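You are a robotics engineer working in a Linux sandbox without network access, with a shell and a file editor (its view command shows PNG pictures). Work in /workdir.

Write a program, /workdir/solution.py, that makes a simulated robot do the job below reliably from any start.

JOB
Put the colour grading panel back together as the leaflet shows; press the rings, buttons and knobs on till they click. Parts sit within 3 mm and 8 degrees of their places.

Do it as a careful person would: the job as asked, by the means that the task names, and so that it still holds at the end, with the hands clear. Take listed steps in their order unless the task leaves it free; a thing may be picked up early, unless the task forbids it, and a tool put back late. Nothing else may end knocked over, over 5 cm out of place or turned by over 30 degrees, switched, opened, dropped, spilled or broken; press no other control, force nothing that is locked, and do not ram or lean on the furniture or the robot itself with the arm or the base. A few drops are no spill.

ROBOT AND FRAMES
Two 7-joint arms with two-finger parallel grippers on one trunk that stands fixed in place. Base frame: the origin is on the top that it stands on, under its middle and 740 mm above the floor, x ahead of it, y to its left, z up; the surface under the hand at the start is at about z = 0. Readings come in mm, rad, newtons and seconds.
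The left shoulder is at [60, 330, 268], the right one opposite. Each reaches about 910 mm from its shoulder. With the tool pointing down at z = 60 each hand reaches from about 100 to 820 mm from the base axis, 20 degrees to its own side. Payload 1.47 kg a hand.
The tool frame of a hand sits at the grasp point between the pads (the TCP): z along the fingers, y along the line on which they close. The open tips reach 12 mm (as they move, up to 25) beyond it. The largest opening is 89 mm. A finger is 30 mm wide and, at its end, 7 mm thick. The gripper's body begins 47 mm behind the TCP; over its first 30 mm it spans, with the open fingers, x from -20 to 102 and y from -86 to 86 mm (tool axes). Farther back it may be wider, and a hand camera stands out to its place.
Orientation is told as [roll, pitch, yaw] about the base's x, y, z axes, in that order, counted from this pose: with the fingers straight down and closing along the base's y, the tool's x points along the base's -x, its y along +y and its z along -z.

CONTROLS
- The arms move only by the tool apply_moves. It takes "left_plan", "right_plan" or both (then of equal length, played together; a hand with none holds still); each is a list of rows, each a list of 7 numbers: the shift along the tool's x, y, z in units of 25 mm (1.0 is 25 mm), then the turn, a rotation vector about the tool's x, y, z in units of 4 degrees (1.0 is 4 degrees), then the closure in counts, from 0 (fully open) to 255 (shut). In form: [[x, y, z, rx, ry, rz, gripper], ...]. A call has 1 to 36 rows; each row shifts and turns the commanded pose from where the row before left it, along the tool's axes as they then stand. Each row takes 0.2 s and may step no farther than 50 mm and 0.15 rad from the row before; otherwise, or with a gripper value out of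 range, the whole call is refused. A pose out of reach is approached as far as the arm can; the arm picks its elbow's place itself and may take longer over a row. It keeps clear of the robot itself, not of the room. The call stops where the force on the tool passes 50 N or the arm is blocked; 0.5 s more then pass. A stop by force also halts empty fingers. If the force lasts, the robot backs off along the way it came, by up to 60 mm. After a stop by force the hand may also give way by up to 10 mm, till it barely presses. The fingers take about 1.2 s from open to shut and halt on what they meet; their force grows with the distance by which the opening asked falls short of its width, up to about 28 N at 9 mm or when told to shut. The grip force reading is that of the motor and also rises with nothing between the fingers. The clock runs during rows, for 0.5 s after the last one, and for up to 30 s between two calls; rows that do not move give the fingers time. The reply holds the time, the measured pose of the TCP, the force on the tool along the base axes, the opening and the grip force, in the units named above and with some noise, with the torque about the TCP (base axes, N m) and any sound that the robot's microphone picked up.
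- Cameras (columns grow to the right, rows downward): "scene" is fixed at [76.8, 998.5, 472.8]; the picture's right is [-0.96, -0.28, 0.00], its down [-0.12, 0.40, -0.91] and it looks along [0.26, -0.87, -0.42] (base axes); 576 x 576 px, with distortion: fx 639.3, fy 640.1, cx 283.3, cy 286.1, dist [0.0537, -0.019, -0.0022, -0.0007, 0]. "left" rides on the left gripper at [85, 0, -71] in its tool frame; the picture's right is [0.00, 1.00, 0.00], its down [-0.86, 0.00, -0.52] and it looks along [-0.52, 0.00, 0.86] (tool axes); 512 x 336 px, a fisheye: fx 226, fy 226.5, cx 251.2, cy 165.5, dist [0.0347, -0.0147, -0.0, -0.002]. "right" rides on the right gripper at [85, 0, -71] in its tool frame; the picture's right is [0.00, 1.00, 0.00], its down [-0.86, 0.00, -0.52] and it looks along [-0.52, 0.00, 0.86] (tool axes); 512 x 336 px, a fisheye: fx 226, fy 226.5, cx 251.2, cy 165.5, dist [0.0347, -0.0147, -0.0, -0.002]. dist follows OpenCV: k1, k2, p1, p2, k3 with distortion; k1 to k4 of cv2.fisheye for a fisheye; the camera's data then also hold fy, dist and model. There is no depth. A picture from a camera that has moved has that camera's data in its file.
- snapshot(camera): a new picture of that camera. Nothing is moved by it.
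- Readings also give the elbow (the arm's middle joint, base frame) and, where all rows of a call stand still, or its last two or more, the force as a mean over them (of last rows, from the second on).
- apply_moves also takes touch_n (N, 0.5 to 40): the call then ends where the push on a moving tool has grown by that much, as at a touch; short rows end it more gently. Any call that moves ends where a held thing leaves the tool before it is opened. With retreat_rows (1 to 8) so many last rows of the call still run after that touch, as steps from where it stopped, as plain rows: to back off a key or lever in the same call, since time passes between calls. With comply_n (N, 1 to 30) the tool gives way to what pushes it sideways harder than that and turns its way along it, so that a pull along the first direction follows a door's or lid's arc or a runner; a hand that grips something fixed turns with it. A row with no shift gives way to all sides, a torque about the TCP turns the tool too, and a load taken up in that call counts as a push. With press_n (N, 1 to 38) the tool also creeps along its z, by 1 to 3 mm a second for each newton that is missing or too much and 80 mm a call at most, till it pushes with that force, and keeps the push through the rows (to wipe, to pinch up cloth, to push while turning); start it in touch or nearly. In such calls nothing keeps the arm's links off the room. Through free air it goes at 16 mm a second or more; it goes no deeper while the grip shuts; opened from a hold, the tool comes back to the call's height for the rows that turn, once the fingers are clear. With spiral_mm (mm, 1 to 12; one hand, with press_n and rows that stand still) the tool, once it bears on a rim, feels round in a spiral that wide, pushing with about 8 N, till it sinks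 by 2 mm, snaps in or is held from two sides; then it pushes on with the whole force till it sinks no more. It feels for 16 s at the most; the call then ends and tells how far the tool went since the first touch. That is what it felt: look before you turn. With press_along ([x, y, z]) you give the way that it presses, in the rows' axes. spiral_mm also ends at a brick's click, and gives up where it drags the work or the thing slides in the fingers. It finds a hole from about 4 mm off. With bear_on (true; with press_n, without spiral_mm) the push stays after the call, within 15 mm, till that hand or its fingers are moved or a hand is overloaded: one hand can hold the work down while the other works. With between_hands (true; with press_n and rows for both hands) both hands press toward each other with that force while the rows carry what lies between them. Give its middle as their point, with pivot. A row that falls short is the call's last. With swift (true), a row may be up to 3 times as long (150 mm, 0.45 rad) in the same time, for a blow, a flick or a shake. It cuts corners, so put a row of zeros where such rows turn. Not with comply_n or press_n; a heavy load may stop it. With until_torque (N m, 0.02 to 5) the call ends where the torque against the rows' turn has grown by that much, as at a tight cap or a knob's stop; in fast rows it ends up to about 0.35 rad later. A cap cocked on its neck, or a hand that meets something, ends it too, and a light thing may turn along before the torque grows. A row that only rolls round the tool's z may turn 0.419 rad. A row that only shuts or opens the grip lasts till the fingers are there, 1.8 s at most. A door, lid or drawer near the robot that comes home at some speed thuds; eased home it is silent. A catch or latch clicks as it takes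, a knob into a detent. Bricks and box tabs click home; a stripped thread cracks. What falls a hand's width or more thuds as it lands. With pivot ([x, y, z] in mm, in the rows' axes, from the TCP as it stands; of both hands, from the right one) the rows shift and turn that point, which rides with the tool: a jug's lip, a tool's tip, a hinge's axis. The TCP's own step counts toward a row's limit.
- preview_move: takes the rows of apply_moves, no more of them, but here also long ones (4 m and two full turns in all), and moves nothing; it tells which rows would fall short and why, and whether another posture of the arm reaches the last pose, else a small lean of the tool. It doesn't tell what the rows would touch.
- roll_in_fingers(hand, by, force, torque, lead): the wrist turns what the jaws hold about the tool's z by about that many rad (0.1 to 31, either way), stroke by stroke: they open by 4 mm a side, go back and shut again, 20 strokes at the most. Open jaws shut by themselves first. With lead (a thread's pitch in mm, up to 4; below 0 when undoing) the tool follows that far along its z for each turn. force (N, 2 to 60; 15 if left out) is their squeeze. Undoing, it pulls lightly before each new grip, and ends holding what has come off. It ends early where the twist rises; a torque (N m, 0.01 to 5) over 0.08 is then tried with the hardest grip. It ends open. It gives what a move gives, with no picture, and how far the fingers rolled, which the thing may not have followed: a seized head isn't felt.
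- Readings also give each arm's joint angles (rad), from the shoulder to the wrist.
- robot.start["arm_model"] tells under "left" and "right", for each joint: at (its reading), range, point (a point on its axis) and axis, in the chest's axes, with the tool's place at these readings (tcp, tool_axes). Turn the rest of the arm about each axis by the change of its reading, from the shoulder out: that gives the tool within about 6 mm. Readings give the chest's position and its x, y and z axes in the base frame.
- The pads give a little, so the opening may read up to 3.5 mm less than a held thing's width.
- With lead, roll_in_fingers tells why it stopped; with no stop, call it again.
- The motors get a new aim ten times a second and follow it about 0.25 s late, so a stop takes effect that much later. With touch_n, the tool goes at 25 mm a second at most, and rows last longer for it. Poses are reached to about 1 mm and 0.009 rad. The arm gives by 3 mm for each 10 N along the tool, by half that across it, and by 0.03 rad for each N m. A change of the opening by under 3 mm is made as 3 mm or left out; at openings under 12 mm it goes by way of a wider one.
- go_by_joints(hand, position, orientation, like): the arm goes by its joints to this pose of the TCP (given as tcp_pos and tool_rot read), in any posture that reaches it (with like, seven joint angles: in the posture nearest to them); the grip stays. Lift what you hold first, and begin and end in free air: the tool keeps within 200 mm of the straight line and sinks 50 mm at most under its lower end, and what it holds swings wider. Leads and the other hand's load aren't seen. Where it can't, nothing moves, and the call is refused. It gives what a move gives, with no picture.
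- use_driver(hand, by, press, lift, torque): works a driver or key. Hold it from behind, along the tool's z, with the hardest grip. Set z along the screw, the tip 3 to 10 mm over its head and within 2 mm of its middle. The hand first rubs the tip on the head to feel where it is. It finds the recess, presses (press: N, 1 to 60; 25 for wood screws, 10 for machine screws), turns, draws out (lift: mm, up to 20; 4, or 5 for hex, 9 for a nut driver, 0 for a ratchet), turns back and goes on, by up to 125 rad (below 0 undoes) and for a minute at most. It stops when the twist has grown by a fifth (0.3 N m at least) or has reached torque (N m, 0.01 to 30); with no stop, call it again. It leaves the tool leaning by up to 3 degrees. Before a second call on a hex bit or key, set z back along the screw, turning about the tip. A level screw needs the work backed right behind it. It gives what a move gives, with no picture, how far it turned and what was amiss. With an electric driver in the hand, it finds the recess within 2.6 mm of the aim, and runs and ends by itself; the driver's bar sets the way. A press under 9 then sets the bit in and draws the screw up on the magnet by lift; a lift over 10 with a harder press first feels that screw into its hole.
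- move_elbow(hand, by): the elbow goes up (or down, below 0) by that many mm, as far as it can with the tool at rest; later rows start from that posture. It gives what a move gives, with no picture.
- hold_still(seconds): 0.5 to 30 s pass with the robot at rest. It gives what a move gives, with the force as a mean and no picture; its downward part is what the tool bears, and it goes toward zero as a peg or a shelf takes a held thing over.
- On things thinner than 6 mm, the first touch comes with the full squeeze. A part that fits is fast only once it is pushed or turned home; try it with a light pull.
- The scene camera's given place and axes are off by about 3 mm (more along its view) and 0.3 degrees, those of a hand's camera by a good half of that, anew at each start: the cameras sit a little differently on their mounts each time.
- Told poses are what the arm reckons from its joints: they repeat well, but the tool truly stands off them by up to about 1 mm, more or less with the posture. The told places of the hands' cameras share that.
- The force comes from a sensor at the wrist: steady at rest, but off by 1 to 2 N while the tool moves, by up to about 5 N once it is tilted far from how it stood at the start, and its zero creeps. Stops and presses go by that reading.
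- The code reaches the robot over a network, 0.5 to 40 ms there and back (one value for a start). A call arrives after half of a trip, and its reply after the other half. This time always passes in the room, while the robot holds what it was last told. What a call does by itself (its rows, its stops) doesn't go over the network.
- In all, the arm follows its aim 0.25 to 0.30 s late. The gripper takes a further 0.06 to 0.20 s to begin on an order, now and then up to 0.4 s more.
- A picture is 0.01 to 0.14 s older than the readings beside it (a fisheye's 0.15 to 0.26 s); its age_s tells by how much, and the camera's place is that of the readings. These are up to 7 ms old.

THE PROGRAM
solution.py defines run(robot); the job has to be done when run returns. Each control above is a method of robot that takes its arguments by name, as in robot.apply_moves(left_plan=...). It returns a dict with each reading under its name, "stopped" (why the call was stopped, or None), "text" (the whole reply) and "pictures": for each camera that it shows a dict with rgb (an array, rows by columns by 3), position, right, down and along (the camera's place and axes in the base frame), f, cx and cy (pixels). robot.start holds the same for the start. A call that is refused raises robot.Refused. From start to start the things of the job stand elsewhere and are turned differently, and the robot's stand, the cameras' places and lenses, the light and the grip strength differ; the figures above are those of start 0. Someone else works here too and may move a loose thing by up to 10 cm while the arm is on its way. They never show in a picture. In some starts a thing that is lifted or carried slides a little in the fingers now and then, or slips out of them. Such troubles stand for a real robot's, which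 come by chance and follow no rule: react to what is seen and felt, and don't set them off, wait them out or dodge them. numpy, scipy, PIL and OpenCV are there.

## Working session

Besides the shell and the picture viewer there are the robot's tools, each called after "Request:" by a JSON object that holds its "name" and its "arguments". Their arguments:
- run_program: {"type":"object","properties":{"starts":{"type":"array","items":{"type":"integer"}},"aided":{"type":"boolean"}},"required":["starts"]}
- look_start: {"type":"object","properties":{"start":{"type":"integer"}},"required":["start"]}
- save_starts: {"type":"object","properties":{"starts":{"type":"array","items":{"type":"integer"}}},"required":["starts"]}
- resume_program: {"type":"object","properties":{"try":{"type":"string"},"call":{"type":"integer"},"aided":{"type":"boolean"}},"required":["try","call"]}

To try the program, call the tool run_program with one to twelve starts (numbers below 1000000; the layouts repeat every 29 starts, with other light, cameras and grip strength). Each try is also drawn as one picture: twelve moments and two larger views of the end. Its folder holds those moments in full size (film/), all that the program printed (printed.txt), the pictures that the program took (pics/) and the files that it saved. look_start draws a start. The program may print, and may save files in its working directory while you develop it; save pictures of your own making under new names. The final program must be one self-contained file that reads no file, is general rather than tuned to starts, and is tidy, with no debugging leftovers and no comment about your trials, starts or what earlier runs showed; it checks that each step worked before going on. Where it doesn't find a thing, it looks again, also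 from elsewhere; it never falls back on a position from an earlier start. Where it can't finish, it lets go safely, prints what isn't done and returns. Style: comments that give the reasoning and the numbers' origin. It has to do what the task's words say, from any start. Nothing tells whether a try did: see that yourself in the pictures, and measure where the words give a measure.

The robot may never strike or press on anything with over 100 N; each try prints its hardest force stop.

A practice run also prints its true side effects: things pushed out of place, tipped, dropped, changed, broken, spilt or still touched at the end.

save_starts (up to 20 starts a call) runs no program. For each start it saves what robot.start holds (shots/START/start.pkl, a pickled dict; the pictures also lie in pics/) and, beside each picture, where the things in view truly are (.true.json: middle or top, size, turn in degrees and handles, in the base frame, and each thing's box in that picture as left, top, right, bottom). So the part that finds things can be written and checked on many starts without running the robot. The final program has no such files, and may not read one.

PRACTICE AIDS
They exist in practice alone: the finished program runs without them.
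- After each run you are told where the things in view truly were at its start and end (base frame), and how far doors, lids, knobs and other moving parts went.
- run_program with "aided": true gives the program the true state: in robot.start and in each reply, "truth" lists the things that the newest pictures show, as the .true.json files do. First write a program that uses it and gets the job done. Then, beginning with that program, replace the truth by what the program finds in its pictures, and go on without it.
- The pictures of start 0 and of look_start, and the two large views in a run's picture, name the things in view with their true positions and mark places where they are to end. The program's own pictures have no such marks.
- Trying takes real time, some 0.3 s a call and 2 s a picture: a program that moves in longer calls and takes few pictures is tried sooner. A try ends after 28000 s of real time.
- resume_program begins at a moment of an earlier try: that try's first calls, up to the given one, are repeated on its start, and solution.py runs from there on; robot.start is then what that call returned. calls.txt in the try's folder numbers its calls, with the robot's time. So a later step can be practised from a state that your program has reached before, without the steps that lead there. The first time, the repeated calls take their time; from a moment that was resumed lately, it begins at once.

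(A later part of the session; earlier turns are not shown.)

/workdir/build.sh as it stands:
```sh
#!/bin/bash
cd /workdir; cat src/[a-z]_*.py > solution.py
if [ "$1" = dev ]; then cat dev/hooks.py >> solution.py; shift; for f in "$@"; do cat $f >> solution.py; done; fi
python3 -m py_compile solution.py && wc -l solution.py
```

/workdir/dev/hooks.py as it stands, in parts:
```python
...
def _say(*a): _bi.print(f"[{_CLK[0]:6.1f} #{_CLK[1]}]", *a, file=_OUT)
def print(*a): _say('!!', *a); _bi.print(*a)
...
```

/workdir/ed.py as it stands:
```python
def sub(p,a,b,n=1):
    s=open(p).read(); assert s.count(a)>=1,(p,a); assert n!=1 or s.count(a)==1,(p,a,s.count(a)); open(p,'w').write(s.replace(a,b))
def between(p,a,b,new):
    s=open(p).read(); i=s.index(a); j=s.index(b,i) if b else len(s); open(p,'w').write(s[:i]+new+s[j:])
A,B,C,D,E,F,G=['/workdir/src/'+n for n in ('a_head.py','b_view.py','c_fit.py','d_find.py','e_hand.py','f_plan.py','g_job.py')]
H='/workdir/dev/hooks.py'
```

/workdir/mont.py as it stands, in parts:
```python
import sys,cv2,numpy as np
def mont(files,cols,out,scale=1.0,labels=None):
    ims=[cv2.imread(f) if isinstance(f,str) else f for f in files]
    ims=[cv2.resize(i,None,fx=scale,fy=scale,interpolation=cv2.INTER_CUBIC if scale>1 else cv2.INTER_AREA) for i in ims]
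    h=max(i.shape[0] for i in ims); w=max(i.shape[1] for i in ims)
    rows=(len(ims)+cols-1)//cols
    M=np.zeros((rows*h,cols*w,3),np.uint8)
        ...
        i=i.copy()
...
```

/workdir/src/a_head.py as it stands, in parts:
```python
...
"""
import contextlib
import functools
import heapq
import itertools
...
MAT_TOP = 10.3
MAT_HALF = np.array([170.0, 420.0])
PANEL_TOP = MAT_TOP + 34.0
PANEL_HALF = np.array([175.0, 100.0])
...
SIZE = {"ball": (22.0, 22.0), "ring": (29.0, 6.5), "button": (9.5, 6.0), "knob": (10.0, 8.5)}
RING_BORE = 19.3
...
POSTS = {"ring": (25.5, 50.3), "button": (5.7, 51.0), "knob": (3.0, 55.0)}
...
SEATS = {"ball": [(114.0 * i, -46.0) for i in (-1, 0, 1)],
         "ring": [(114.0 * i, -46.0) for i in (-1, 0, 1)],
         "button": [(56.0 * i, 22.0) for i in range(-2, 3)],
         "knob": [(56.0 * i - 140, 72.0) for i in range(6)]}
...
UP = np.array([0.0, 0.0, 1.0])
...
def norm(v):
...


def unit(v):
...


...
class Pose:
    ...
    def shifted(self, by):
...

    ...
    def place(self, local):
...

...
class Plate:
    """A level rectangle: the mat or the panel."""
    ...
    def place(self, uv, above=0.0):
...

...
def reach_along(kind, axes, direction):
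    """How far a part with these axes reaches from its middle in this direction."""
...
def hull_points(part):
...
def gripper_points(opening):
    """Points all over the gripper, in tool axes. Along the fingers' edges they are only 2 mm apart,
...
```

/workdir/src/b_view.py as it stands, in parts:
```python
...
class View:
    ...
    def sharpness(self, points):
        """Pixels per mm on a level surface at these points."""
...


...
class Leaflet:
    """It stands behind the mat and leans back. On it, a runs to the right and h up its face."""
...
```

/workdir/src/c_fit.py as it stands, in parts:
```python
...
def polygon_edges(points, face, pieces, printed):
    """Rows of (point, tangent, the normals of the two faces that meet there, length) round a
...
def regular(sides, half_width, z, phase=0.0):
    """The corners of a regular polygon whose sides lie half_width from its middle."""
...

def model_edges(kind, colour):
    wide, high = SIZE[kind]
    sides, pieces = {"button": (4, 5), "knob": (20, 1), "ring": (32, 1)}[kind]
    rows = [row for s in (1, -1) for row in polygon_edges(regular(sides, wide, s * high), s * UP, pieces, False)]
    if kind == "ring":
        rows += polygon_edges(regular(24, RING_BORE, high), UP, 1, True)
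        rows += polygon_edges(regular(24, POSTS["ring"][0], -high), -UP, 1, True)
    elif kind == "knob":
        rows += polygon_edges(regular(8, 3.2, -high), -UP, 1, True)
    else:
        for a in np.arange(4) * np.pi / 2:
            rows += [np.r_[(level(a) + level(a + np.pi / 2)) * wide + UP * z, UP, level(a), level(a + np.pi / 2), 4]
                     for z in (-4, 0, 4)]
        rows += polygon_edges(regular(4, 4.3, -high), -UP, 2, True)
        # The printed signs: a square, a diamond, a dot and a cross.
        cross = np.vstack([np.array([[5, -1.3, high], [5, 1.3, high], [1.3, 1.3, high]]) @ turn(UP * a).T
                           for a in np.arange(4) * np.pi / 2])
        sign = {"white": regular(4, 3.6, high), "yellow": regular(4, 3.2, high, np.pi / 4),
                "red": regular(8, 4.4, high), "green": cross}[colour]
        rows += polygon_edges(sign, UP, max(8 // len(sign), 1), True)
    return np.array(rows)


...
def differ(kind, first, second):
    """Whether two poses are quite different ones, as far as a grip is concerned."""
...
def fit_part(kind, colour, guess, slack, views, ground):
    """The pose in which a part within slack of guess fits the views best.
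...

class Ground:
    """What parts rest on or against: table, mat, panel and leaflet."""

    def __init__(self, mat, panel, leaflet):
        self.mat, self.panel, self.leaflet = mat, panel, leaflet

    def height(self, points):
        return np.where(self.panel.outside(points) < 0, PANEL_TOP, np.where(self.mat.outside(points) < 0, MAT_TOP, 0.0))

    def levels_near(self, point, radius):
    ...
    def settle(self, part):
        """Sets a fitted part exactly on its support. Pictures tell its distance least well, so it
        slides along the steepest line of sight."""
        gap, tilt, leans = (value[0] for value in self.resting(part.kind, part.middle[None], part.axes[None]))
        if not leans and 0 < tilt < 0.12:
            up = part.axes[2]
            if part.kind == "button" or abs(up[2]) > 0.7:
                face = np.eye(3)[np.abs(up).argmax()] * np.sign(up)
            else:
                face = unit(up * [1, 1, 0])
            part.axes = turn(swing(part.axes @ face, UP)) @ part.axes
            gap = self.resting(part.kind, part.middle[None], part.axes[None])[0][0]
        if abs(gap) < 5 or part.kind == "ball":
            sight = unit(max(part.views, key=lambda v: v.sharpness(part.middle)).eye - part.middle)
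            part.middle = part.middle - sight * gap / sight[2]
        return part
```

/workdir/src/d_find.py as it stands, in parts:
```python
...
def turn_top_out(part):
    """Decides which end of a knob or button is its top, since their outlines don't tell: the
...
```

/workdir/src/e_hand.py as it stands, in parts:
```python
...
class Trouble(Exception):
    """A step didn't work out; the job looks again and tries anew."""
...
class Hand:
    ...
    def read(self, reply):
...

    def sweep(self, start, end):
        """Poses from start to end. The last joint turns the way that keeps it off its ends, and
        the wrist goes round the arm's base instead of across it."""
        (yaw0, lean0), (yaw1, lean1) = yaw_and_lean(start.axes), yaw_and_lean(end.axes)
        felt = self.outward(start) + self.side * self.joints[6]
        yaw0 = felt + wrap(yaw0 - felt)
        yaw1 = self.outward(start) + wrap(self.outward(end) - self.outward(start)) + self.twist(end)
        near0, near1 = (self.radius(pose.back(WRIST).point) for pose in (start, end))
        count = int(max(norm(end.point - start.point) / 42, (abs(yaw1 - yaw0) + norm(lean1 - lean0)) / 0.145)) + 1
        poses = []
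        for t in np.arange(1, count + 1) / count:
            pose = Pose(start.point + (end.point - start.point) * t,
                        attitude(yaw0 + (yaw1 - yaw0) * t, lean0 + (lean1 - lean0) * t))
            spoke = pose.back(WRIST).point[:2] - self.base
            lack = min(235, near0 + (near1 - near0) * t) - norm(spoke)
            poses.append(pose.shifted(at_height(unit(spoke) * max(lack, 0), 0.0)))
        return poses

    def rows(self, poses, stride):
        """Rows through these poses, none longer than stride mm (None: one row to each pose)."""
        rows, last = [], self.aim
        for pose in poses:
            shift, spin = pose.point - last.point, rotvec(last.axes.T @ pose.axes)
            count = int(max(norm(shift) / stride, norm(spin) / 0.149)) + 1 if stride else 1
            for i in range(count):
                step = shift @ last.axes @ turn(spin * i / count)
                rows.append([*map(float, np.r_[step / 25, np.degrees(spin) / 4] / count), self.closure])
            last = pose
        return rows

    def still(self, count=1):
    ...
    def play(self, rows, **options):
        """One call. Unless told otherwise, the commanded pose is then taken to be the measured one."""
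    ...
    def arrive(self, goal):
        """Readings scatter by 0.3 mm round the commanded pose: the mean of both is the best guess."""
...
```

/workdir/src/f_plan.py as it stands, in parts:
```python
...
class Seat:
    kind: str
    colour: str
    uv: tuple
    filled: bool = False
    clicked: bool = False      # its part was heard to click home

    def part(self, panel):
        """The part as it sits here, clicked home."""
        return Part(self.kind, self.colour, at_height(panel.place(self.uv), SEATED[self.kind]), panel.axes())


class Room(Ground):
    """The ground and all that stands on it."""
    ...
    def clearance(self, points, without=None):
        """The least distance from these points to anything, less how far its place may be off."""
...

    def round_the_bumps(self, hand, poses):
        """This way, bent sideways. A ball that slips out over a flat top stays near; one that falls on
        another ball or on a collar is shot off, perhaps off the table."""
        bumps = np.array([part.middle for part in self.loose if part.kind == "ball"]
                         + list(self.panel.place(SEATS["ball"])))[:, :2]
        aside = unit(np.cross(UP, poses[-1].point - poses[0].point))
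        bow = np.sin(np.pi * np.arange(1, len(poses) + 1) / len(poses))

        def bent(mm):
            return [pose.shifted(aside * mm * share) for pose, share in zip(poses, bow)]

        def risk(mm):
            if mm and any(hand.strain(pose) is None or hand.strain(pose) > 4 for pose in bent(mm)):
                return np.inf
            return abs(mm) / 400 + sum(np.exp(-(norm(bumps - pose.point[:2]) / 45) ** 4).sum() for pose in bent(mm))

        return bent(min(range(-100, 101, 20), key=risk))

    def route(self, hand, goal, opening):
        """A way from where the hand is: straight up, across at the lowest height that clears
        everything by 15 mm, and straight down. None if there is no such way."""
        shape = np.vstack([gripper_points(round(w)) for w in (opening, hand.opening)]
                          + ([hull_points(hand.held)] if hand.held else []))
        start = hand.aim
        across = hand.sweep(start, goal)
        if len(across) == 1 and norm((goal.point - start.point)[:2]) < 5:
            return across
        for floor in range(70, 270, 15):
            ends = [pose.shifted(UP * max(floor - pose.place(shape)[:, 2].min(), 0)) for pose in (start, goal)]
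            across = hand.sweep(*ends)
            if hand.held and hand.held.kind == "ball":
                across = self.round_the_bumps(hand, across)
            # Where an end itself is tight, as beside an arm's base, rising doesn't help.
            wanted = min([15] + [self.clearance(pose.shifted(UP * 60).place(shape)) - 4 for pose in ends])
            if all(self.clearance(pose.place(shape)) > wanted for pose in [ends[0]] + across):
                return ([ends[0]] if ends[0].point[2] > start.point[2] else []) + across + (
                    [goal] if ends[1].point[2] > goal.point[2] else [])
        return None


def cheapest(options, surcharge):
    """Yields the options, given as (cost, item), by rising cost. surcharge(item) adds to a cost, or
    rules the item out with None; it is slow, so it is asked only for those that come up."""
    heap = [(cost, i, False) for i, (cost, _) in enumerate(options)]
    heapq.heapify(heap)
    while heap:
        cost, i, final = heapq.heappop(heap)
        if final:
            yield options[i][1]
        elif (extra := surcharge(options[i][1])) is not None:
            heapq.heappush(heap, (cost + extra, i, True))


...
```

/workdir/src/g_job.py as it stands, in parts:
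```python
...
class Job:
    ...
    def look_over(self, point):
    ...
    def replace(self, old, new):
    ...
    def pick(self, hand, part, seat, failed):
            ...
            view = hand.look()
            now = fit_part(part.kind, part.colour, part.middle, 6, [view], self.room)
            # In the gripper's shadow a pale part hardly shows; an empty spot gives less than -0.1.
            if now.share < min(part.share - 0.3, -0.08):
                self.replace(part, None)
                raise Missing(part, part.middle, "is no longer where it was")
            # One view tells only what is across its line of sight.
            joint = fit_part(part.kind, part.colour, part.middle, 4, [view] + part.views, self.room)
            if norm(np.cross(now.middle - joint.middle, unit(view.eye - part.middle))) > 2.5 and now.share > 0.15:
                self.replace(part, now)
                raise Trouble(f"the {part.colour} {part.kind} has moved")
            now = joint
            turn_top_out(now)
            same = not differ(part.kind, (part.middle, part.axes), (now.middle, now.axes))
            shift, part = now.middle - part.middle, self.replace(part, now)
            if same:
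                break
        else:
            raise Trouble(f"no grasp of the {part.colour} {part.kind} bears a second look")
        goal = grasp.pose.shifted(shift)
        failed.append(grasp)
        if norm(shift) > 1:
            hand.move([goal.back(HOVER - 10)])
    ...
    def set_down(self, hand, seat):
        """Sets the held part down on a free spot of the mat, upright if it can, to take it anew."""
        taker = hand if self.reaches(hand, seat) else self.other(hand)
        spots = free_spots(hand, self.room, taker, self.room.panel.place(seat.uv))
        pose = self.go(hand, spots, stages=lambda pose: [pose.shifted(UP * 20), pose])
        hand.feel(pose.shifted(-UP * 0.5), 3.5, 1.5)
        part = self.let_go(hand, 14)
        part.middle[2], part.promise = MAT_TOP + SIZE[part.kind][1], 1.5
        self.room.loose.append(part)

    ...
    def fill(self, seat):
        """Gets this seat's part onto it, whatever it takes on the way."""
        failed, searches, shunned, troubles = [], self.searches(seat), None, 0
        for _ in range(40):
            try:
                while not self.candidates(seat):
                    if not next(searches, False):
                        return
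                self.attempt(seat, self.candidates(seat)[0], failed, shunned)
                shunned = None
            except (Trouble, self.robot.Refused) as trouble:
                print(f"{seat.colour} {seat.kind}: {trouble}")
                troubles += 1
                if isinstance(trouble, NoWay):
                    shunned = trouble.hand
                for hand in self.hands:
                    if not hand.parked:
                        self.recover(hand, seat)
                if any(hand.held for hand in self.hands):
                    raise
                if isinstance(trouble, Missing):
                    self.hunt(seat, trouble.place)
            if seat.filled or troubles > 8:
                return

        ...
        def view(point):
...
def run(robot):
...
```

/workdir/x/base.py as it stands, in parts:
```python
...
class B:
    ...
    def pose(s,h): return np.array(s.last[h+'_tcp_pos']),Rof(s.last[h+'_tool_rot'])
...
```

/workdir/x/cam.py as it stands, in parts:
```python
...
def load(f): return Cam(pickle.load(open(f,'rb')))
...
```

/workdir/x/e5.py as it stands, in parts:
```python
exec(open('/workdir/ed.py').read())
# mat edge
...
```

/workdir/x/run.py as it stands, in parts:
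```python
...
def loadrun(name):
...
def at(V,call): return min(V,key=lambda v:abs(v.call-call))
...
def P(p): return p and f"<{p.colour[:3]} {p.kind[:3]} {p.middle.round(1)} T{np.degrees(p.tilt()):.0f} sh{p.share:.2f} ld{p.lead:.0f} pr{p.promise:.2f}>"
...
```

```bash
cd /workdir && cat > /tmp/e.py <<'EOF'
exec(open('/workdir/ed.py').read())
sub(C, '''        rows += polygon_edges(regular(24, POSTS["ring"][0], -high), -UP, 1, True)
''', '''        # From below, the recess for the collar shows, and the bore at its bottom.
        rows += polygon_edges(regular(24, POSTS["ring"][0], -high), -UP, 1, True)
        rows += polygon_edges(regular(24, RING_BORE, ZB), -UP, 1, True)
''')
EOF
python3 /tmp/e.py; cat > x/t42.py <<'EOF'
exec(open('/workdir/x/run.py').read())
V,room=loadrun('024_start46')
V2,room2=loadrun('017_start9')
cases=[(V,room,[347],[490,424,16.8]),(V,room,[353],[490,424,16.8]),(V,room,[211],[352,335,16.8]),(V,room,[224],[352,335,16.8]),(V,room,[322],[243.6,507,16.8]),(V,room,[184],[270.3,434.7,16.8]),(V,room,[252],[442.7,447.6,16.8]),(V,room,[294],[391.8,-180.7,16.8])]
for ZB in (-6.5,0,2,3.5,5,6.5):
    print('ZB',ZB)
    for v,r,calls,pt in cases:
        print('   ',calls,P(fit_part('ring','silver',np.array(pt,float),9,[at(v,c) for c in calls],r)))
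EOF
python3 x/t42.py; python3 x/crop.py 024_start46 490,424,17 347 344 352,335,17 211 224 243,507,17 322 240
```

```text
ZB -6.5
    [347] <sil rin [490.2 423.2   7.5] T180 sh0.32 ld70 pr0.00>
    [353] <sil rin [489.6 423.7   7.2] T180 sh0.33 ld9 pr0.00>
    [211] <sil rin [352.2 335.   16.8] T180 sh0.23 ld18 pr0.00>
    [224] <sil rin [352.3 334.9  16.8] T180 sh0.26 ld32 pr0.00>
    [322] <sil rin [243.5 506.5  16.8] T180 sh0.30 ld64 pr0.00>
    [184] <sil rin [270.3 434.7  16.8] T0 sh0.53 ld64 pr0.00>
    [252] <sil rin [442.7 447.6  16.8] T0 sh0.52 ld60 pr0.00>
    [294] <sil rin [ 391.8 -180.7   16.8] T0 sh0.55 ld56 pr0.00>
ZB 0
    [347] <sil rin [489.4 423.2  24. ] T165 sh0.31 ld0 pr0.00>
    [353] <sil rin [489.  423.1  23.1] T167 sh0.32 ld3 pr0.00>
    [211] <sil rin [352.  335.2  16.8] T180 sh0.29 ld53 pr0.00>
    [224] <sil rin [352.3 335.1  16.8] T180 sh0.30 ld59 pr0.00>
    [322] <sil rin [243.4 506.8  16.8] T180 sh0.32 ld32 pr0.00>
    [184] <sil rin [270.3 434.7  16.8] T0 sh0.53 ld34 pr0.00>
    [252] <sil rin [442.7 447.6  16.8] T0 sh0.52 ld38 pr0.00>
    [294] <sil rin [ 391.8 -180.7   16.8] T0 sh0.55 ld50 pr0.00>
ZB 2
    [347] <sil rin [489.3 423.2  22.7] T168 sh0.37 ld22 pr0.00>
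    [353] <sil rin [489.  423.1  20.6] T172 sh0.37 ld56 pr0.00>
    [211] <sil rin [352.  335.2  16.8] T180 sh0.33 ld86 pr0.00>
    [224] <sil rin [352.3 335.2  16.8] T180 sh0.34 ld86 pr0.00>
    [322] <sil rin [243.4 506.8  16.8] T180 sh0.37 ld88 pr0.00>
    [184] <sil rin [270.3 434.7  16.8] T0 sh0.53 ld49 pr0.00>
    [252] <sil rin [442.7 447.6  16.8] T0 sh0.52 ld51 pr0.00>
    [294] <sil rin [ 391.8 -180.7   16.8] T0 sh0.55 ld84 pr0.00>
ZB 3.5
    [347] <sil rin [489.6 422.9  16.8] T180 sh0.40 ld90 pr0.00>
    [353] <sil rin [489.1 423.1  16.8] T180 sh0.40 ld92 pr0.00>
    [211] <sil rin [352.1 335.   16.8] T180 sh0.36 ld103 pr0.00>
    [224] <sil rin [352.3 335.1  16.8] T180 sh0.38 ld106 pr0.00>
    [322] <sil rin [243.5 506.7  16.8] T180 sh0.39 ld118 pr0.00>
    [184] <sil rin [270.3 434.7  16.8] T0 sh0.53 ld63 pr0.00>
    [252] <sil rin [442.7 447.6  16.8] T0 sh0.52 ld66 pr0.00>
    [294] <sil rin [ 391.8 -180.7   16.8] T0 sh0.55 ld109 pr0.00>
ZB 5
    [347] <sil rin [489.5 422.9  16.8] T180 sh0.42 ld60 pr0.00>
    [353] <sil rin [489.2 423.1  16.8] T180 sh0.43 ld123 pr0.00>
    [211] <sil rin [352.2 334.9  16.8] T180 sh0.37 ld103 pr0.00>
    [224] <sil rin [352.4 334.9  16.8] T180 sh0.39 ld112 pr0.00>
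    [322] <sil rin [243.5 506.5  16.8] T180 sh0.41 ld93 pr0.00>
    [184] <sil rin [270.3 434.7  16.8] T0 sh0.53 ld83 pr0.00>
    [252] <sil rin [442.7 447.6  16.8] T0 sh0.52 ld87 pr0.00>
    [294] <sil rin [ 391.8 -180.7   16.8] T0 sh0.55 ld129 pr0.00>
ZB 6.5
    [347] <sil rin [489.8 422.8  16.8] T180 sh0.43 ld66 pr0.00>
    [353] <sil rin [488.9 423.1  16.8] T180 sh0.44 ld73 pr0.00>
    [211] <sil rin [352.3 334.8  16.8] T180 sh0.35 ld90 pr0.00>
    [224] <sil rin [352.5 334.9  16.8] T180 sh0.38 ld103 pr0.00>
    [322] <sil rin [243.6 506.5  16.8] T180 sh0.39 ld105 pr0.00>
    [184] <sil rin [270.3 434.7  16.8] T0 sh0.53 ld101 pr0.00>
    [252] <sil rin [442.7 447.6  16.8] T0 sh0.52 ld99 pr0.00>
    [294] <sil rin [ 391.8 -180.7   16.8] T0 sh0.55 ld113 pr0.00>
```

View /workdir/v/a.png

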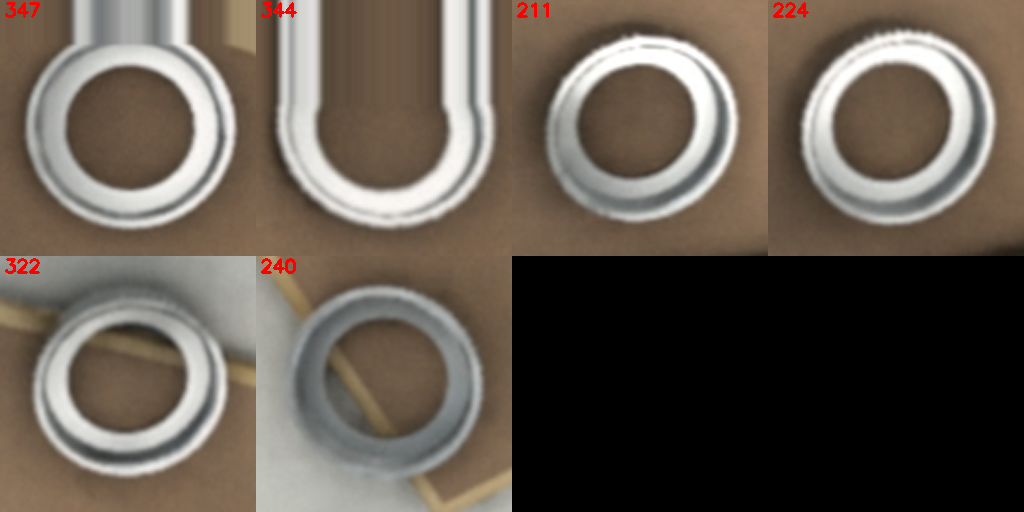

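```bash
cd /workdir && cat > /tmp/e.py <<'EOF'
exec(open('/workdir/ed.py').read())
sub(C, 'RING_BORE, ZB)', 'RING_BORE, high - 1.5)')
# perched parts
sub(C, '''class Ground:
''', '''def perched(first, second):
    """Two fits of a part from different sides, each set on the ground, disagree if it lies on top of
    something. Returns it where their lines of sight cross, or None if they don't."""
    rays = np.column_stack([unit(fit.views[0].eye - fit.middle) for fit in (first, second)]) * [1, -1]
    along = np.linalg.lstsq(rays, second.middle - first.middle, rcond=None)[0]
    if 0 < along[0] < 20 and norm(first.middle + rays @ along - second.middle) < 2:
        return dataclasses.replace(second, middle=first.middle + rays[:, 0] * along[0])
    return None


class Ground:
''')
sub(A, 'import contextlib\n', 'import contextlib\nimport dataclasses\n')
sub(G, '''                self.replace(part, now)
                raise Trouble(f"the {part.colour} {part.kind} has moved")
''', '''                joint = perched(part, now)
                if not joint:
                    self.replace(part, now)
                    raise Trouble(f"the {part.colour} {part.kind} has moved")
''')
# low carry
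sub(E, 'def sweep(self, start, end):', 'def sweep(self, start, end, spacing=42):')
sub(E, 'norm(end.point - start.point) / 42,', 'norm(end.point - start.point) / spacing,')
between(F, '    def round_the_bumps', 'def cheapest', '''    def round_the_bumps(self, hand, poses):
        """This way, bent sideways. A ball that slips out over a flat top stays near; one that falls on
        another ball or on a collar is shot off, perhaps off the table."""
        bumps = np.array([part.middle for part in self.loose if part.kind == "ball"]
                         + list(self.panel.place(SEATS["ball"])))[:, :2]
        aside = unit(np.cross(UP, poses[-1].point - poses[0].point))
        bow = np.sin(np.pi * np.arange(1, len(poses) + 1) / len(poses))

        def bent(mm):
            return [pose.shifted(aside * mm * share) for pose, share in zip(poses, bow)]

        def risk(mm):
            if mm and any(strain is None or strain > 4 for strain in map(hand.strain, bent(mm))):
                return np.inf
            return abs(mm) / 130 + sum(np.exp(-(norm(bumps - pose.point[:2]) / 45) ** 4).sum() for pose in bent(mm))

        return bent(min(range(-100, 101, 20), key=risk))

    def let_down(self, poses, shape):
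        """This way, let down to 12 mm over whatever is below: how far a ball rolls off an edge grows
        with the height that it falls from. It still clears a ring that is put in its way."""
        def drop(pose):
            points, mm = pose.place(shape), 0
            while points[:, 2].min() - mm > MAT_TOP + 20 and self.clearance(points - UP * (mm + 4)) > 12:
                mm += 4
            return mm

        drops = [drop(pose) for pose in poses]
        return [pose.shifted(-UP * min(drops[max(i - 1, 0):i + 2])) for i, pose in enumerate(poses)]

    def route(self, hand, goal, opening):
        """A way from where the hand is: straight up, across at the lowest height that clears
        everything by 15 mm, and straight down. None if there is no such way."""
        shape = np.vstack([gripper_points(round(w)) for w in (opening, hand.opening)]
                          + ([hull_points(hand.held)] if hand.held else []))
        start, rolls = hand.aim, hand.held and hand.held.kind == "ball"
        across = hand.sweep(start, goal)
        if len(across) == 1 and norm((goal.point - start.point)[:2]) < 5:
            return across
        for floor in range(70, 270, 15):
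            ends = [pose.shifted(UP * max(floor - pose.place(shape)[:, 2].min(), 0)) for pose in (start, goal)]
            across = self.round_the_bumps(hand, hand.sweep(*ends, 14)) if rolls else hand.sweep(*ends)
            # Where an end itself is tight, as beside an arm's base, rising doesn't help.
            wanted = min([15] + [self.clearance(pose.shifted(UP * 60).place(shape)) - 4 for pose in ends])
            if all(self.clearance(pose.place(shape)) > wanted for pose in [ends[0]] + across):
                way = self.let_down([ends[0]] + across, shape) if rolls else [ends[0]] + across
                return [pose for last, pose in zip([start] + way, way + [goal])
                        if pose is across[-1] or rolls or norm(pose.point - last.point) > 0.1 or (pose.axes != last.axes).any()]
        return None


''')
sub(F, '''                return [pose for last, pose in zip([start] + way, way + [goal])
                        if pose is across[-1] or rolls or norm(pose.point - last.point) > 0.1 or (pose.axes != last.axes).any()]
''', '''                return way + [goal]
''')
sub(E, '''            count = int(max(norm(shift) / stride, norm(spin) / 0.149)) + 1 if stride else 1
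''', '''            count = int(np.ceil(max(norm(shift) / stride, norm(spin) / 0.149) - 1e-4)) if stride else 1
''')
sub(G, '''        part.middle[2], part.promise = MAT_TOP + SIZE[part.kind][1], 1.5
''', '''        part.middle[2], part.promise = MAT_TOP + reach_along(part.kind, part.axes, UP), 1.5
''')
# a lost part is searched for once
sub(F, '''    clicked: bool = False      # its part was heard to click home
''', '''    clicked: bool = False      # its part was heard to click home
    hopeless: bool = False     # the whole table was searched for its part, in vain
''')
sub(G, '''                    if not next(searches, False):
                        return
''', '''                    seat.hopeless = seat.hopeless or not next(searches, False)
                    if seat.hopeless:
                        return
''')
EOF
python3 /tmp/e.py; grep -n "self.rows\|hand.rows" src/*.py
```

```text
src/e_hand.py:129:            reply = self.robot.preview_move(**{self.name + "_plan": self.rows(thinned, None)})
src/e_hand.py:159:        rows = self.rows(poses, stride) + self.still()
src/e_hand.py:174:        return bool(self.play(self.rows([goal], stride), touch_n=newtons)["stopped"]) or not self.arrive(goal)
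```

```bash
cd /workdir && cat > /tmp/e.py <<'EOF'
exec(open('/workdir/ed.py').read())
sub(A, 'import dataclasses\n', '')
between(C, 'def perched', 'class Ground:', '''def line_of_sight(part):
    """The direction from a fitted part to the camera that saw it best."""
    return unit(max(part.views, key=lambda view: view.sharpness(part.middle)).eye - part.middle)


def perch(first, second):
    """Two fits from different sides, each set on the ground, disagree about a part that lies on top
    of something. Returns the point where their lines of sight cross, or None if they don't."""
    rays = np.column_stack([line_of_sight(first), -line_of_sight(second)])
    along = np.linalg.lstsq(rays, second.middle - first.middle, rcond=None)[0]
    cross = 0 < along[0] < 20 and norm(first.middle + rays @ along - second.middle) < 2
    return first.middle + rays[:, 0] * along[0] if cross else None


''')
sub(C, '''            sight = unit(max(part.views, key=lambda v: v.sharpness(part.middle)).eye - part.middle)
''', '''            sight = line_of_sight(part)
''')
between(G, '''            if norm(np.cross(now.middle - joint.middle''', '''            shift, part = now.middle - part.middle''', '''            if norm(np.cross(now.middle - joint.middle, unit(view.eye - part.middle))) < 2.5 or now.share < 0.15:
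                now = joint
                turn_top_out(now)
                same = not differ(part.kind, (part.middle, part.axes), (now.middle, now.axes))
            elif (middle := perch(part, now)) is not None:
                now.middle, now.axes, same = middle, part.axes, True
            else:
                self.replace(part, now)
                raise Trouble(f"the {part.colour} {part.kind} has moved")
''')
sub(E, '''        return bool(self.play(self.rows([goal], stride), touch_n=newtons)["stopped"]) or not self.arrive(goal)
''', '''        reply = self.play(self.rows([goal], stride) or self.still(), touch_n=newtons)
        return bool(reply["stopped"]) or not self.arrive(goal)
''')
EOF
python3 /tmp/e.py; cat > dev/x6.py <<'EOF'
def experiment(robot):
    job = Job(robot)
    d = ROOM
    m, p, l = d['room']
    job.room = Room(Plate(np.array(m[0]), m[1], MAT_HALF, MAT_TOP), Plate(np.array(p[0]), p[1], PANEL_HALF, PANEL_TOP), Leaflet(np.array(l[0]), l[1]), job.seats)
    for h in job.hands:
        h.camera.mount[:], h.camera.gains[:] = d['cams'][h.name]
    job.right.parked = True
    job.room.stands = [np.array(s) for s in STANDS]
    for s in job.seats:
        if (s.kind, s.uv[0]) in FILLED: s.filled = s.clicked = True
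    for pt in LOOK: job.look_over(np.array(pt, float))
    for kind, u in DO:
        job.fill([s for s in job.seats if (s.kind, s.uv[0]) == (kind, u)][0])
    _say([(s.kind, s.uv[0]) for s in job.seats if s.filled])
EOF
cat > x/mk.py <<'EOF'
import sys,pickle,re,numpy as np
name=sys.argv[1]
d=[d for d in pickle.load(open(f'/workdir/runs/{name}/log.pkl','rb')) if 'room' in d][0]
print('ROOM =',dict(room=[(a.tolist(),float(b)) for a,b in d['room']],cams={k:[x.tolist() for x in v] for k,v in d['cams'].items()}))
print('STANDS =',re.search(r'stands (\[\[.*?\]\])',open(f'/workdir/runs/{name}/log.txt').read())[1])
for a in sys.argv[2:]: print(a)
EOF
python3 x/mk.py 024_start46 "FILLED=[('ball',-114),('ball',0),('ball',114),('ring',114)]" "LOOK=[(400,380,0)]" "DO=[('ring',0),('ring',-114)]" > dev/p6.py; ./build.sh dev dev/p6.py dev/x6.py; sed -n '/^ *20[4-9]/p;/^ *21[0-9]/p' runs/024_start46/calls.txt | tr '\n' ';'
```

```text
2375 solution.py
204 388.0 s apply_moves;205 392.3 s apply_moves;206 392.4 s preview_move;207 394.8 s apply_moves;208 394.8 s snapshot;209 395.1 s preview_move;210 396.6 s apply_moves;211 396.7 s snapshot;212 398.9 s preview_move;213 405.1 s apply_moves;214 405.1 s preview_move;215 405.2 s snapshot;216 407.1 s apply_moves;217 408.1 s apply_moves;218 413.7 s apply_moves;219 413.7 s preview_move;
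```

Request:
{"name": "resume_program", "arguments": {"try": "024_start46", "call": 218, "aided": true}}

```text
start 46: the program ran to its end; ended at 1352 s after 317 calls; force stops 0; side effects: gp ring1 is still touched; gp ring2 is still touched; picture: runs/026_start46/film.png
truly, at the start (base frame, mm): grading panel middle [340.0, 100.0, 33.0], turned -90.0 degrees; teal trackball middle [360.0, 435.0, 33.0], turned -90.0 degrees; white trackball middle [445.0, 345.0, 33.0], turned -90.0 degrees; orange trackball middle [275.0, 345.0, 33.0], turned -90.0 degrees; trackball ring middle [270.0, 435.0, 17.0], turned -90.0 degrees; trackball ring middle [360.0, 345.0, 17.0], turned -90.0 degrees; trackball ring middle [443.0, 448.0, 17.0], turned 29.0 degrees; silver panel knob middle [466.0, -121.0, 19.0], turned 72.0 degrees; silver panel knob middle [337.0, -344.0, 10.0], turned -4.0 degrees; red panel knob middle [387.0, -275.0, 19.0], turned -91.0 degrees; green panel knob middle [165.0, -119.0, 10.0], turned 91.0 degrees; blue panel knob middle [499.0, -272.0, 19.0], turned 74.0 degrees; silver panel knob middle [508.0, -171.0, 19.0], turned -47.0 degrees; white panel button middle [242.0, -304.0, 16.0], turned -29.0 degrees; yellow panel button middle [305.0, -206.0, 16.0], turned -94.0 degrees; red panel button middle [265.0, -171.0, 16.0], turned 108.0 degrees
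truly, at the end (base frame, mm): grading panel middle [339.0, 100.0, 33.0], turned -90.0 degrees; teal trackball middle [294.0, 215.0, 42.0], turned -141.0 degrees; white trackball middle [292.0, 99.0, 42.0], turned -150.0 degrees; orange trackball middle [292.0, -15.0, 42.0], turned 57.0 degrees; trackball ring middle [292.0, -15.0, 51.0], turned -171.0 degrees; trackball ring middle [291.0, 99.0, 65.0], turned -117.0 degrees; trackball ring middle [292.0, 100.0, 52.0], turned -101.0 degrees; silver panel knob middle [466.0, -121.0, 19.0], turned 72.0 degrees; green panel knob middle [165.0, -119.0, 10.0], turned 91.0 degrees; blue panel knob middle [499.0, -272.0, 19.0], turned 74.0 degrees; silver panel knob middle [508.0, -171.0, 19.0], turned -47.0 degrees; white panel button middle [242.0, -304.0, 16.0], turned -29.0 degrees; yellow panel button middle [305.0, -206.0, 16.0], turned -94.0 degrees; red panel button middle [265.0, -171.0, 16.0], turned 108.0 degrees; white panel button middle [47.0, -231.0, 6.0], turned 134.0 degrees; brown felt board middle [360.0, 100.0, 8.0], turned -90.0 degrees
silver ring: the left hand fell short of its goal
silver ring: the silver ring is no longer where it was
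silver ring: the silver ring is no longer where it was
silver ring: the silver ring is no longer where it was
silver ring: the silver ring is no longer where it was
silver ring: the silver ring is no longer where it was
silver ring: the silver ring is no longer where it was
silver ring: the silver ring is no longer where it was
Traceback (most recent call last):
  File "solution.py", line 2352, in run
    try: (globals().get('experiment') or _run0)(_Robot(robot))
         ~~~~~~~~~~~~~~~~~~~~~~~~~~~~~~~~~~~~~~^^^^^^^^^^^^^^^
  File "solution.py", line 2374, in experiment
    job.fill([s for s in job.seats if (s.kind, s.uv[0]) == (kind, u)][0])
    ~~~~~~~~^^^^^^^^^^^^^^^^^^^^^^^^^^^^^^^^^^^^^^^^^^^^^^^^^^^^^^^^^^^^^
  File "solution.py", line 2195, in fill
    self.attempt(seat, self.candidates(seat)[0], failed, shunned)
    ~~~~~~~~~~~~^^^^^^^^^^^^^^^^^^^^^^^^^^^^^^^^^^^^^^^^^^^^^^^^^
  File "solution.py", line 2183, in attempt
    if not (self.pick(hand, part, seat, failed).direct and self.insert(hand, seat)):
                                                           ~~~~~~~~~~~^^^^^^^^^^^^
  File "solution.py", line 2289, in w
    r = fn(*a, **k)
  File "solution.py", line 2094, in insert
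    self.let_go(hand)
    ~~~~~~~~~~~^^^^^^
  File "solution.py", line 2020, in let_go
    hand.set_opening(hand.opening + gap)
    ~~~~~~~~~~~~~~~~^^^^^^^^^^^^^^^^^^^^
  File "solution.py", line 1363, in set_opening
    self.play(self.still())
    ~~~~~~~~~^^^^^^^^^^^^^^
  File "solution.py", line 1304, in play
    reply = self.robot.apply_moves(**{self.name + "_plan": rows}, **options)
  File "solution.py", line 2340, in w
    if _CLK[0] > _LIMIT[0]: raise RuntimeError('DEV clock limit')
                            ^^^^^^^^^^^^^^^^^^^^^^^^^^^^^^^^^^^^^
RuntimeError: DEV clock limit

clock 1352 calls 318 pics 76 real 1577 cpu 557
```

```bash
cd /workdir && python3 x/lgi.py 026_start46 0 1400 ring | sed 's/pr[-0-9.]*//g; s/00000000000[0-9]*//g' | cut -c1-175 | head -90
```

```text
[ 415.5 #3] loose:<ring [353.1 335.6 16.8] T180 sh0.39 ld99 >
[ 430.0 #9] examine left <ring [353.1 335.6 16.8] T180 sh0.39 ld99 > -> <ring [352.3 334.6 16.8] T180 sh0.32 ld210 >  
[ 441.0 #16] pick left <ring [352.3 334.6 16.8] T180 sh0.32 ld210 > <seat ring 0> -> <grasp <[352.3 333.9 40.7] y-92 l27> w57.99999999999996 o70.99999999999996 dFalse>  
[ 447.7 #19] call left {'touch_n': 3.5} [443.5, 423.6, 51.7] F [-0.5, 0.1, 0.9] w 58.1 TOUCH
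[ 450.1 #21] set_down left <seat ring 0> -> None  
[ 457.9 #28] examine left <ring [455.3 444.1 39.4] T91 sh0.00 ld0 > -> <ring [443.1 447.8 16.8] T0 sh0.21 ld147 >  
[ 466.6 #35] pick left <ring [443.1 447.8 16.8] T0 sh0.21 ld147 > <seat ring 0> -> <grasp <[443.1 447.8 35.7] y-75 l0> w57.99999999999998 o70.99999999999997 dTrue>  
[ 477.1 #40] call left {'touch_n': 5} [292.6, 100.0, 71.5] F [-0.8, 0.3, 0.3] w 58.5 TOUCH
[ 482.7 #45] !! ring: the left hand fell short of its goal 
[ 500.0 #58] loose:<ring [535.6 698.6 6.5] T0 sh-0.03 ld2 >
[ 533.5 #61] examine left <ring [535.6 698.6 6.5] T0 sh-0.03 ld2 > -> None  
[ 533.5 #61] TRUE teal trackball [294.0, 215.0, 42.0] T 48 
[ 551.3 #74] loose:<ring [296.6 93.9 63.5] T175 sh0.19 ld17 >
[ 593.9 #83] !! ring: the ring is no longer where it was 
[ 605.2 #91] loose:<ring [296.2 93.5 55.4] T179 sh0.24 ld28 >
[ 620.7 #94] loose:<ring [292. 92.3 59.5] T175 sh0.17 ld15 >
[ 637.8 #97] loose:<ring [292. 92.3 59.5] T175 sh0.17 ld15 >
[ 651.9 #100] loose:<ring [299.7 90.7 60.9] T175 sh0.20 ld14 >
[ 679.9 #104] loose:<ring [299.7 90.7 60.9] T175 sh0.20 ld14 >
[ 679.9 #104] hunt <seat ring 0> [296.6 93.9 63.5] -> None  
[ 700.0 #111] !! ring: the ring is no longer where it was 
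[ 711.2 #119] loose:<ring [297.6 91.5 68.1] T153 sh0.18 ld0 >
[ 724.8 #122] loose:<ring [292.1 92.4 60.4] T174 sh0.17 ld9 >
[ 741.3 #125] loose:<ring [292.1 92.4 60.4] T174 sh0.17 ld9 >
[ 754.0 #128] loose:<ring [299.6 92.3 61.3] T174 sh0.22 ld7 >
[ 780.4 #132] loose:<ring [299.6 92.3 61.3] T174 sh0.22 ld7 >
[ 780.4 #132] hunt <seat ring 0> [299.7 90.7 60.9] -> None  
[ 800.1 #139] !! ring: the ring is no longer where it was 
[ 811.4 #147] loose:<ring [295.8 93.4 55.2] T178 sh0.22 ld19 >
[ 824.6 #150] loose:<ring [293.1 92.2 60.6] T178 sh0.18 ld16 >
[ 839.2 #153] loose:<ring [293.1 92.2 60.6] T178 sh0.18 ld16 >
[ 851.3 #156] loose:<ring [303.3 91. 57.5] T171 sh0.19 ld11 >
[ 876.4 #160] loose:<ring [303.3 91. 57.5] T171 sh0.19 ld11 >
[ 876.4 #160] hunt <seat ring 0> [299.6 92.3 61.3] -> None  
[ 896.1 #167] !! ring: the ring is no longer where it was 
[ 907.5 #175] loose:<ring [296.3 92.6 66.7] T164 sh0.19 ld12 >
[ 920.8 #178] loose:<ring [291.2 92.2 59.5] T173 sh0.22 ld18 >
[ 934.9 #181] loose:<ring [291.2 92.2 59.5] T173 sh0.22 ld18 >
[ 946.9 #184] loose:<ring [300.4 92.3 60.6] T173 sh0.21 ld18 >
[ 971.5 #188] loose:<ring [300.4 92.3 60.6] T173 sh0.21 ld18 > <ring [251.5 -75.1 39.9] T108 sh0.14 ld0 >
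[ 971.5 #188] hunt <seat ring 0> [303.3 91. 57.5] -> None  
[ 991.4 #195] !! ring: the ring is no longer where it was 
[1002.5 #203] loose:<ring [251.5 -75.1 39.9] T108 sh0.14 ld0 > <ring [295.7 93.5 55.2] T178 sh0.24 ld20 >
[1017.0 #206] loose:<ring [251.5 -75.1 39.9] T108 sh0.14 ld0 > <ring [291.8 92.2 60.7] T173 sh0.18 ld17 >
[1033.5 #209] loose:<ring [251.5 -75.1 39.9] T108 sh0.14 ld0 > <ring [291.8 92.2 60.7] T173 sh0.18 ld17 >
[1046.2 #212] loose:<ring [251.5 -75.1 39.9] T108 sh0.14 ld0 > <ring [301. 91.8 60.1] T173 sh0.19 ld22 >
[1073.3 #216] loose:<ring [301. 91.8 60.1] T173 sh0.19 ld22 >
[1073.3 #216] hunt <seat ring 0> [300.4 92.3 60.6] -> None  
[1096.1 #225] !! ring: the ring is no longer where it was 
[1107.4 #233] loose:<ring [296.5 93. 69.8] T160 sh0.19 ld16 >
[1122.3 #236] loose:<ring [291.9 92. 59.4] T176 sh0.18 ld12 >
[1137.7 #239] loose:<ring [291.9 92. 59.4] T176 sh0.18 ld12 >
[1149.7 #242] loose:<ring [301.2 91.6 60. ] T172 sh0.20 ld13 >
[1177.0 #246] loose:<ring [301.2 91.6 60. ] T172 sh0.20 ld13 >
[1177.0 #246] hunt <seat ring 0> [301. 91.8 60.1] -> None  
[1198.0 #253] !! ring: the ring is no longer where it was 
[1209.4 #261] loose:<ring [296.6 92.7 66.3] T165 sh0.21 ld7 >
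[1223.6 #264] loose:<ring [292.5 92.2 59.2] T176 sh0.19 ld9 >
[1238.8 #267] loose:<ring [292.5 92.2 59.2] T176 sh0.19 ld9 >
[1251.4 #270] loose:<ring [300.9 92.1 59.7] T174 sh0.20 ld7 >
[1277.3 #274] loose:<ring [300.9 92.1 59.7] T174 sh0.20 ld7 >
[1277.3 #274] hunt <seat ring 0> [301.2 91.6 60. ] -> None  
[1297.9 #281] examine left <ring [300.9 92.1 59.7] T174 sh0.20 ld7 > -> <ring [295.3 94.1 58.6] T8 sh0.15 ld4 >  
[1297.9 #281] TRUE trackball ring [296.0, 94.0, 66.0] T 179 
[1314.0 #292] pick left <ring [295.3 94.1 58.6] T8 sh0.15 ld4 > <seat ring 0> -> <grasp <[296.4 87.9 76.4] y99 l20> w57.99999999999996 o70.99999999999996 dFalse>  
[1320.5 #295] call left {'touch_n': 3.5} [391.4, -180.6, 52.4] F [-1.1, 0.8, 0.7] w 58.5 TOUCH
[1322.7 #297] set_down left <seat ring 0> -> None  
[1332.4 #304] examine right <ring [ 391.4 -180.3 26.9] T159 sh0.00 ld0 > -> <ring [ 392.4 -180.3 16.8] T0 sh0.27 ld12 >  
[1341.9 #312] pick right <ring [ 392.4 -180.3 16.8] T0 sh0.27 ld12 > <seat ring 0> -> <grasp <[ 392.4 -180.3 35.7] y-133 l0> w57.99999999999995 o70.99999999999994 dTrue>  
[1352.0 #317] call right {'touch_n': 5} [293.1, 99.3, 70.9] F [0.3, 1.5, 0.9] w 58.1 TOUCH
[1352.0 #318] !! Traceback (most recent call last): 
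[1352.0 #318] !! clock 1352 calls 318 pics 76 real 1577 cpu 557 
```

```bash
cd /workdir && python3 x/mk.py 024_start46 "FILLED=[('ball',-114),('ball',0),('ball',114),('ring',114),('ring',0)]" "LOOK=[(352,335,0)]" "DO=[('ring',-114)]" "_LIMIT[0]=600" > dev/p6.py; sed -i "s/^    for kind, u in DO:/    job.room.stands += [np.array([443., 448 + y, 17]) for y in (-20, 20)]\n    for kind, u in DO:/" dev/x6.py; ./build.sh dev dev/p6.py dev/x6.py
```

```text
2377 solution.py
```

Request:
{"name": "resume_program", "arguments": {"try": "024_start46", "call": 218, "aided": true}}

```text
start 46: the program ran to its end; ended at 607 s after 114 calls; force stops 0; side effects: none; picture: runs/027_start46/film.png
truly, at the start (base frame, mm): grading panel middle [340.0, 100.0, 33.0], turned -90.0 degrees; teal trackball middle [360.0, 435.0, 33.0], turned -90.0 degrees; white trackball middle [445.0, 345.0, 33.0], turned -90.0 degrees; orange trackball middle [275.0, 345.0, 33.0], turned -90.0 degrees; trackball ring middle [270.0, 435.0, 17.0], turned -90.0 degrees; trackball ring middle [360.0, 345.0, 17.0], turned -90.0 degrees; trackball ring middle [443.0, 448.0, 17.0], turned 29.0 degrees; silver panel knob middle [466.0, -121.0, 19.0], turned 72.0 degrees; silver panel knob middle [337.0, -344.0, 10.0], turned -4.0 degrees; red panel knob middle [387.0, -275.0, 19.0], turned -91.0 degrees; green panel knob middle [165.0, -119.0, 10.0], turned 91.0 degrees; blue panel knob middle [499.0, -272.0, 19.0], turned 74.0 degrees; silver panel knob middle [508.0, -171.0, 19.0], turned -47.0 degrees; white panel button middle [242.0, -304.0, 16.0], turned -29.0 degrees; yellow panel button middle [305.0, -206.0, 16.0], turned -94.0 degrees; red panel button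 middle [265.0, -171.0, 16.0], turned 108.0 degrees
truly, at the end (base frame, mm): grading panel middle [338.0, 100.0, 33.0], turned -90.0 degrees; teal trackball middle [294.0, 215.0, 42.0], turned -141.0 degrees; white trackball middle [293.0, 100.0, 42.0], turned -151.0 degrees; orange trackball middle [292.0, -15.0, 42.0], turned 57.0 degrees; trackball ring middle [291.0, -15.0, 51.0], turned -171.0 degrees; trackball ring middle [475.0, -165.0, 17.0], turned -20.0 degrees; trackball ring middle [443.0, 448.0, 17.0], turned 29.0 degrees; silver panel knob middle [466.0, -121.0, 19.0], turned 72.0 degrees; silver panel knob middle [337.0, -344.0, 10.0], turned -4.0 degrees; red panel knob middle [387.0, -275.0, 19.0], turned -91.0 degrees; green panel knob middle [165.0, -119.0, 10.0], turned 91.0 degrees; blue panel knob middle [499.0, -272.0, 19.0], turned 74.0 degrees; silver panel knob middle [513.0, -173.0, 19.0], turned -50.0 degrees; white panel button middle [242.0, -304.0, 16.0], turned -29.0 degrees; yellow panel button middle [299.0, -209.0, 16.0], turned -95.0 degrees; red panel button middle [265.0, -171.0, 16.0], turned 108.0 degrees
silver ring: the silver ring is no longer where it was
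silver ring: the fingers didn't get down beside the part
silver ring: the fingers didn't get down beside the part
silver ring: the fingers didn't get down beside the part
Traceback (most recent call last):
  File "solution.py", line 2352, in run
    try: (globals().get('experiment') or _run0)(_Robot(robot))
         ~~~~~~~~~~~~~~~~~~~~~~~~~~~~~~~~~~~~~~^^^^^^^^^^^^^^^
  File "solution.py", line 2376, in experiment
    job.fill([s for s in job.seats if (s.kind, s.uv[0]) == (kind, u)][0])
    ~~~~~~~~^^^^^^^^^^^^^^^^^^^^^^^^^^^^^^^^^^^^^^^^^^^^^^^^^^^^^^^^^^^^^
  File "solution.py", line 2195, in fill
    self.attempt(seat, self.candidates(seat)[0], failed, shunned)
    ~~~~~~~~~~~~^^^^^^^^^^^^^^^^^^^^^^^^^^^^^^^^^^^^^^^^^^^^^^^^^
  File "solution.py", line 2183, in attempt
    if not (self.pick(hand, part, seat, failed).direct and self.insert(hand, seat)):
            ~~~~~~~~~^^^^^^^^^^^^^^^^^^^^^^^^^^
  File "solution.py", line 2289, in w
    r = fn(*a, **k)
  File "solution.py", line 1943, in pick
    if not hand.can_follow([grasp.pose]):
           ~~~~~~~~~~~~~~~^^^^^^^^^^^^^^
  File "solution.py", line 1296, in can_follow
    reply = self.robot.preview_move(**{self.name + "_plan": self.rows(thinned, None)})
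  File "solution.py", line 2340, in w
    if _CLK[0] > _LIMIT[0]: raise RuntimeError('DEV clock limit')
                            ^^^^^^^^^^^^^^^^^^^^^^^^^^^^^^^^^^^^^
RuntimeError: DEV clock limit

clock 607 calls 115 pics 19 real 291 cpu 39
```

```bash
cd /workdir && python3 x/lgi.py 027_start46 0 1400 ring | sed 's/pr[-0-9.]*//g; s/00000000000[0-9]*//g' | cut -c1-175 | head -40
```

```text
[ 415.9 #3] loose:<ring [352. 334.8 16.8] T180 sh0.38 ld80 >
[ 423.0 #9] examine left <ring [352. 334.8 16.8] T180 sh0.38 ld80 > -> <ring [351.8 334.6 16.8] T180 sh0.36 ld234 >  
[ 434.4 #17] pick left <ring [351.8 334.6 16.8] T180 sh0.36 ld234 > <seat ring -114> -> <grasp <[351.6 333.9 40.7] y-107 l27> w58. o71. dFalse>  
[ 447.7 #22] set_down left <seat ring -114> -> None  
[ 461.9 #28] !! ring: the ring is no longer where it was 
[ 471.6 #36] loose:<ring [ 382.6 -198.7 16.8] T180 sh0.44 ld43 >
[ 471.6 #36] hunt <seat ring -114> [ 349.6 -180.8 39.4] -> None  
[ 477.8 #42] examine right <ring [ 382.6 -198.7 16.8] T180 sh0.44 ld43 > -> <ring [ 383.1 -198.8 16.8] T180 sh0.36 ld242 >  
[ 489.1 #49] pick right <ring [ 383.1 -198.8 16.8] T180 sh0.36 ld242 > <seat ring -114> -> <grasp <[ 382.8 -199.4 40.7] y-118 l27> w58. o71. dFalse>  
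[ 496.4 #52] call right {'touch_n': 3.5} [462.8, -179.6, 41.2] F [-0.4, -0.3, -0.3] w 58.1 TOUCH
[ 498.6 #54] set_down right <seat ring -114> -> None  
[ 512.4 #61] examine right <ring [ 475. -158.2 39.4] T91 sh0.00 ld0 > -> <ring [ 474.8 -157.1 39.3] T90 sh0.28 ld52 >  
[ 522.5 #68] pick right <ring [ 474.8 -157.1 39.3] T90 sh0.28 ld52 > <seat ring -114> -> <grasp <[ 474.8 -157.1 55.7] y-120 l0> w57.999999999999986 o70.99999999999999 dFalse> 
[ 527.8 #71] call right {'touch_n': 3.5} [468.9, -170.4, 50.2] F [-0.3, -0.2, -0.5] w 58.1 TOUCH
[ 530.0 #73] set_down right <seat ring -114> -> None  
[ 541.9 #79] examine right <ring [ 475.7 -158.7 29.7] T28 sh0.00 ld0 > -> <ring [ 475.4 -165.8 16.8] T0 sh0.56 ld149 >  
[ 547.4 #84] call right {'touch_n': 4.5} [476.1, -165.7, 45.7] F [-0.8, 0.1, 1.3] w 70.6 TOUCH
[ 547.4 #84] !! ring: the fingers didn't get down beside the part 
[ 557.6 #90] examine right <ring [ 475.5 -165.7 16.8] T0 sh0.47 ld319 > -> <ring [ 475.2 -166.6 16.8] T0 sh0.57 ld146 >  
[ 563.4 #95] call right {'touch_n': 4.5} [476.0, -167.2, 45.5] F [-0.2, -0.6, 0.5] w 70.6 TOUCH
[ 563.4 #95] !! ring: the fingers didn't get down beside the part 
[ 572.1 #101] examine right <ring [ 475.3 -166.5 16.8] T0 sh0.47 ld319 > -> <ring [ 475.4 -166.1 16.8] T0 sh0.58 ld150 >  
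[ 578.3 #106] call right {'touch_n': 4.5} [475.2, -166.4, 45.8] F [-0.2, 0.1, 1.1] w 71.0 TOUCH
[ 578.3 #106] !! ring: the fingers didn't get down beside the part 
[ 586.9 #112] examine right <ring [ 475.4 -166. 16.8] T0 sh0.49 ld331 > -> <ring [ 475.3 -166.5 16.8] T0 sh0.57 ld151 >  
[ 607.2 #115] !! Traceback (most recent call last): 
[ 607.2 #115] !! clock 607 calls 115 pics 19 real 291 cpu 39 
```

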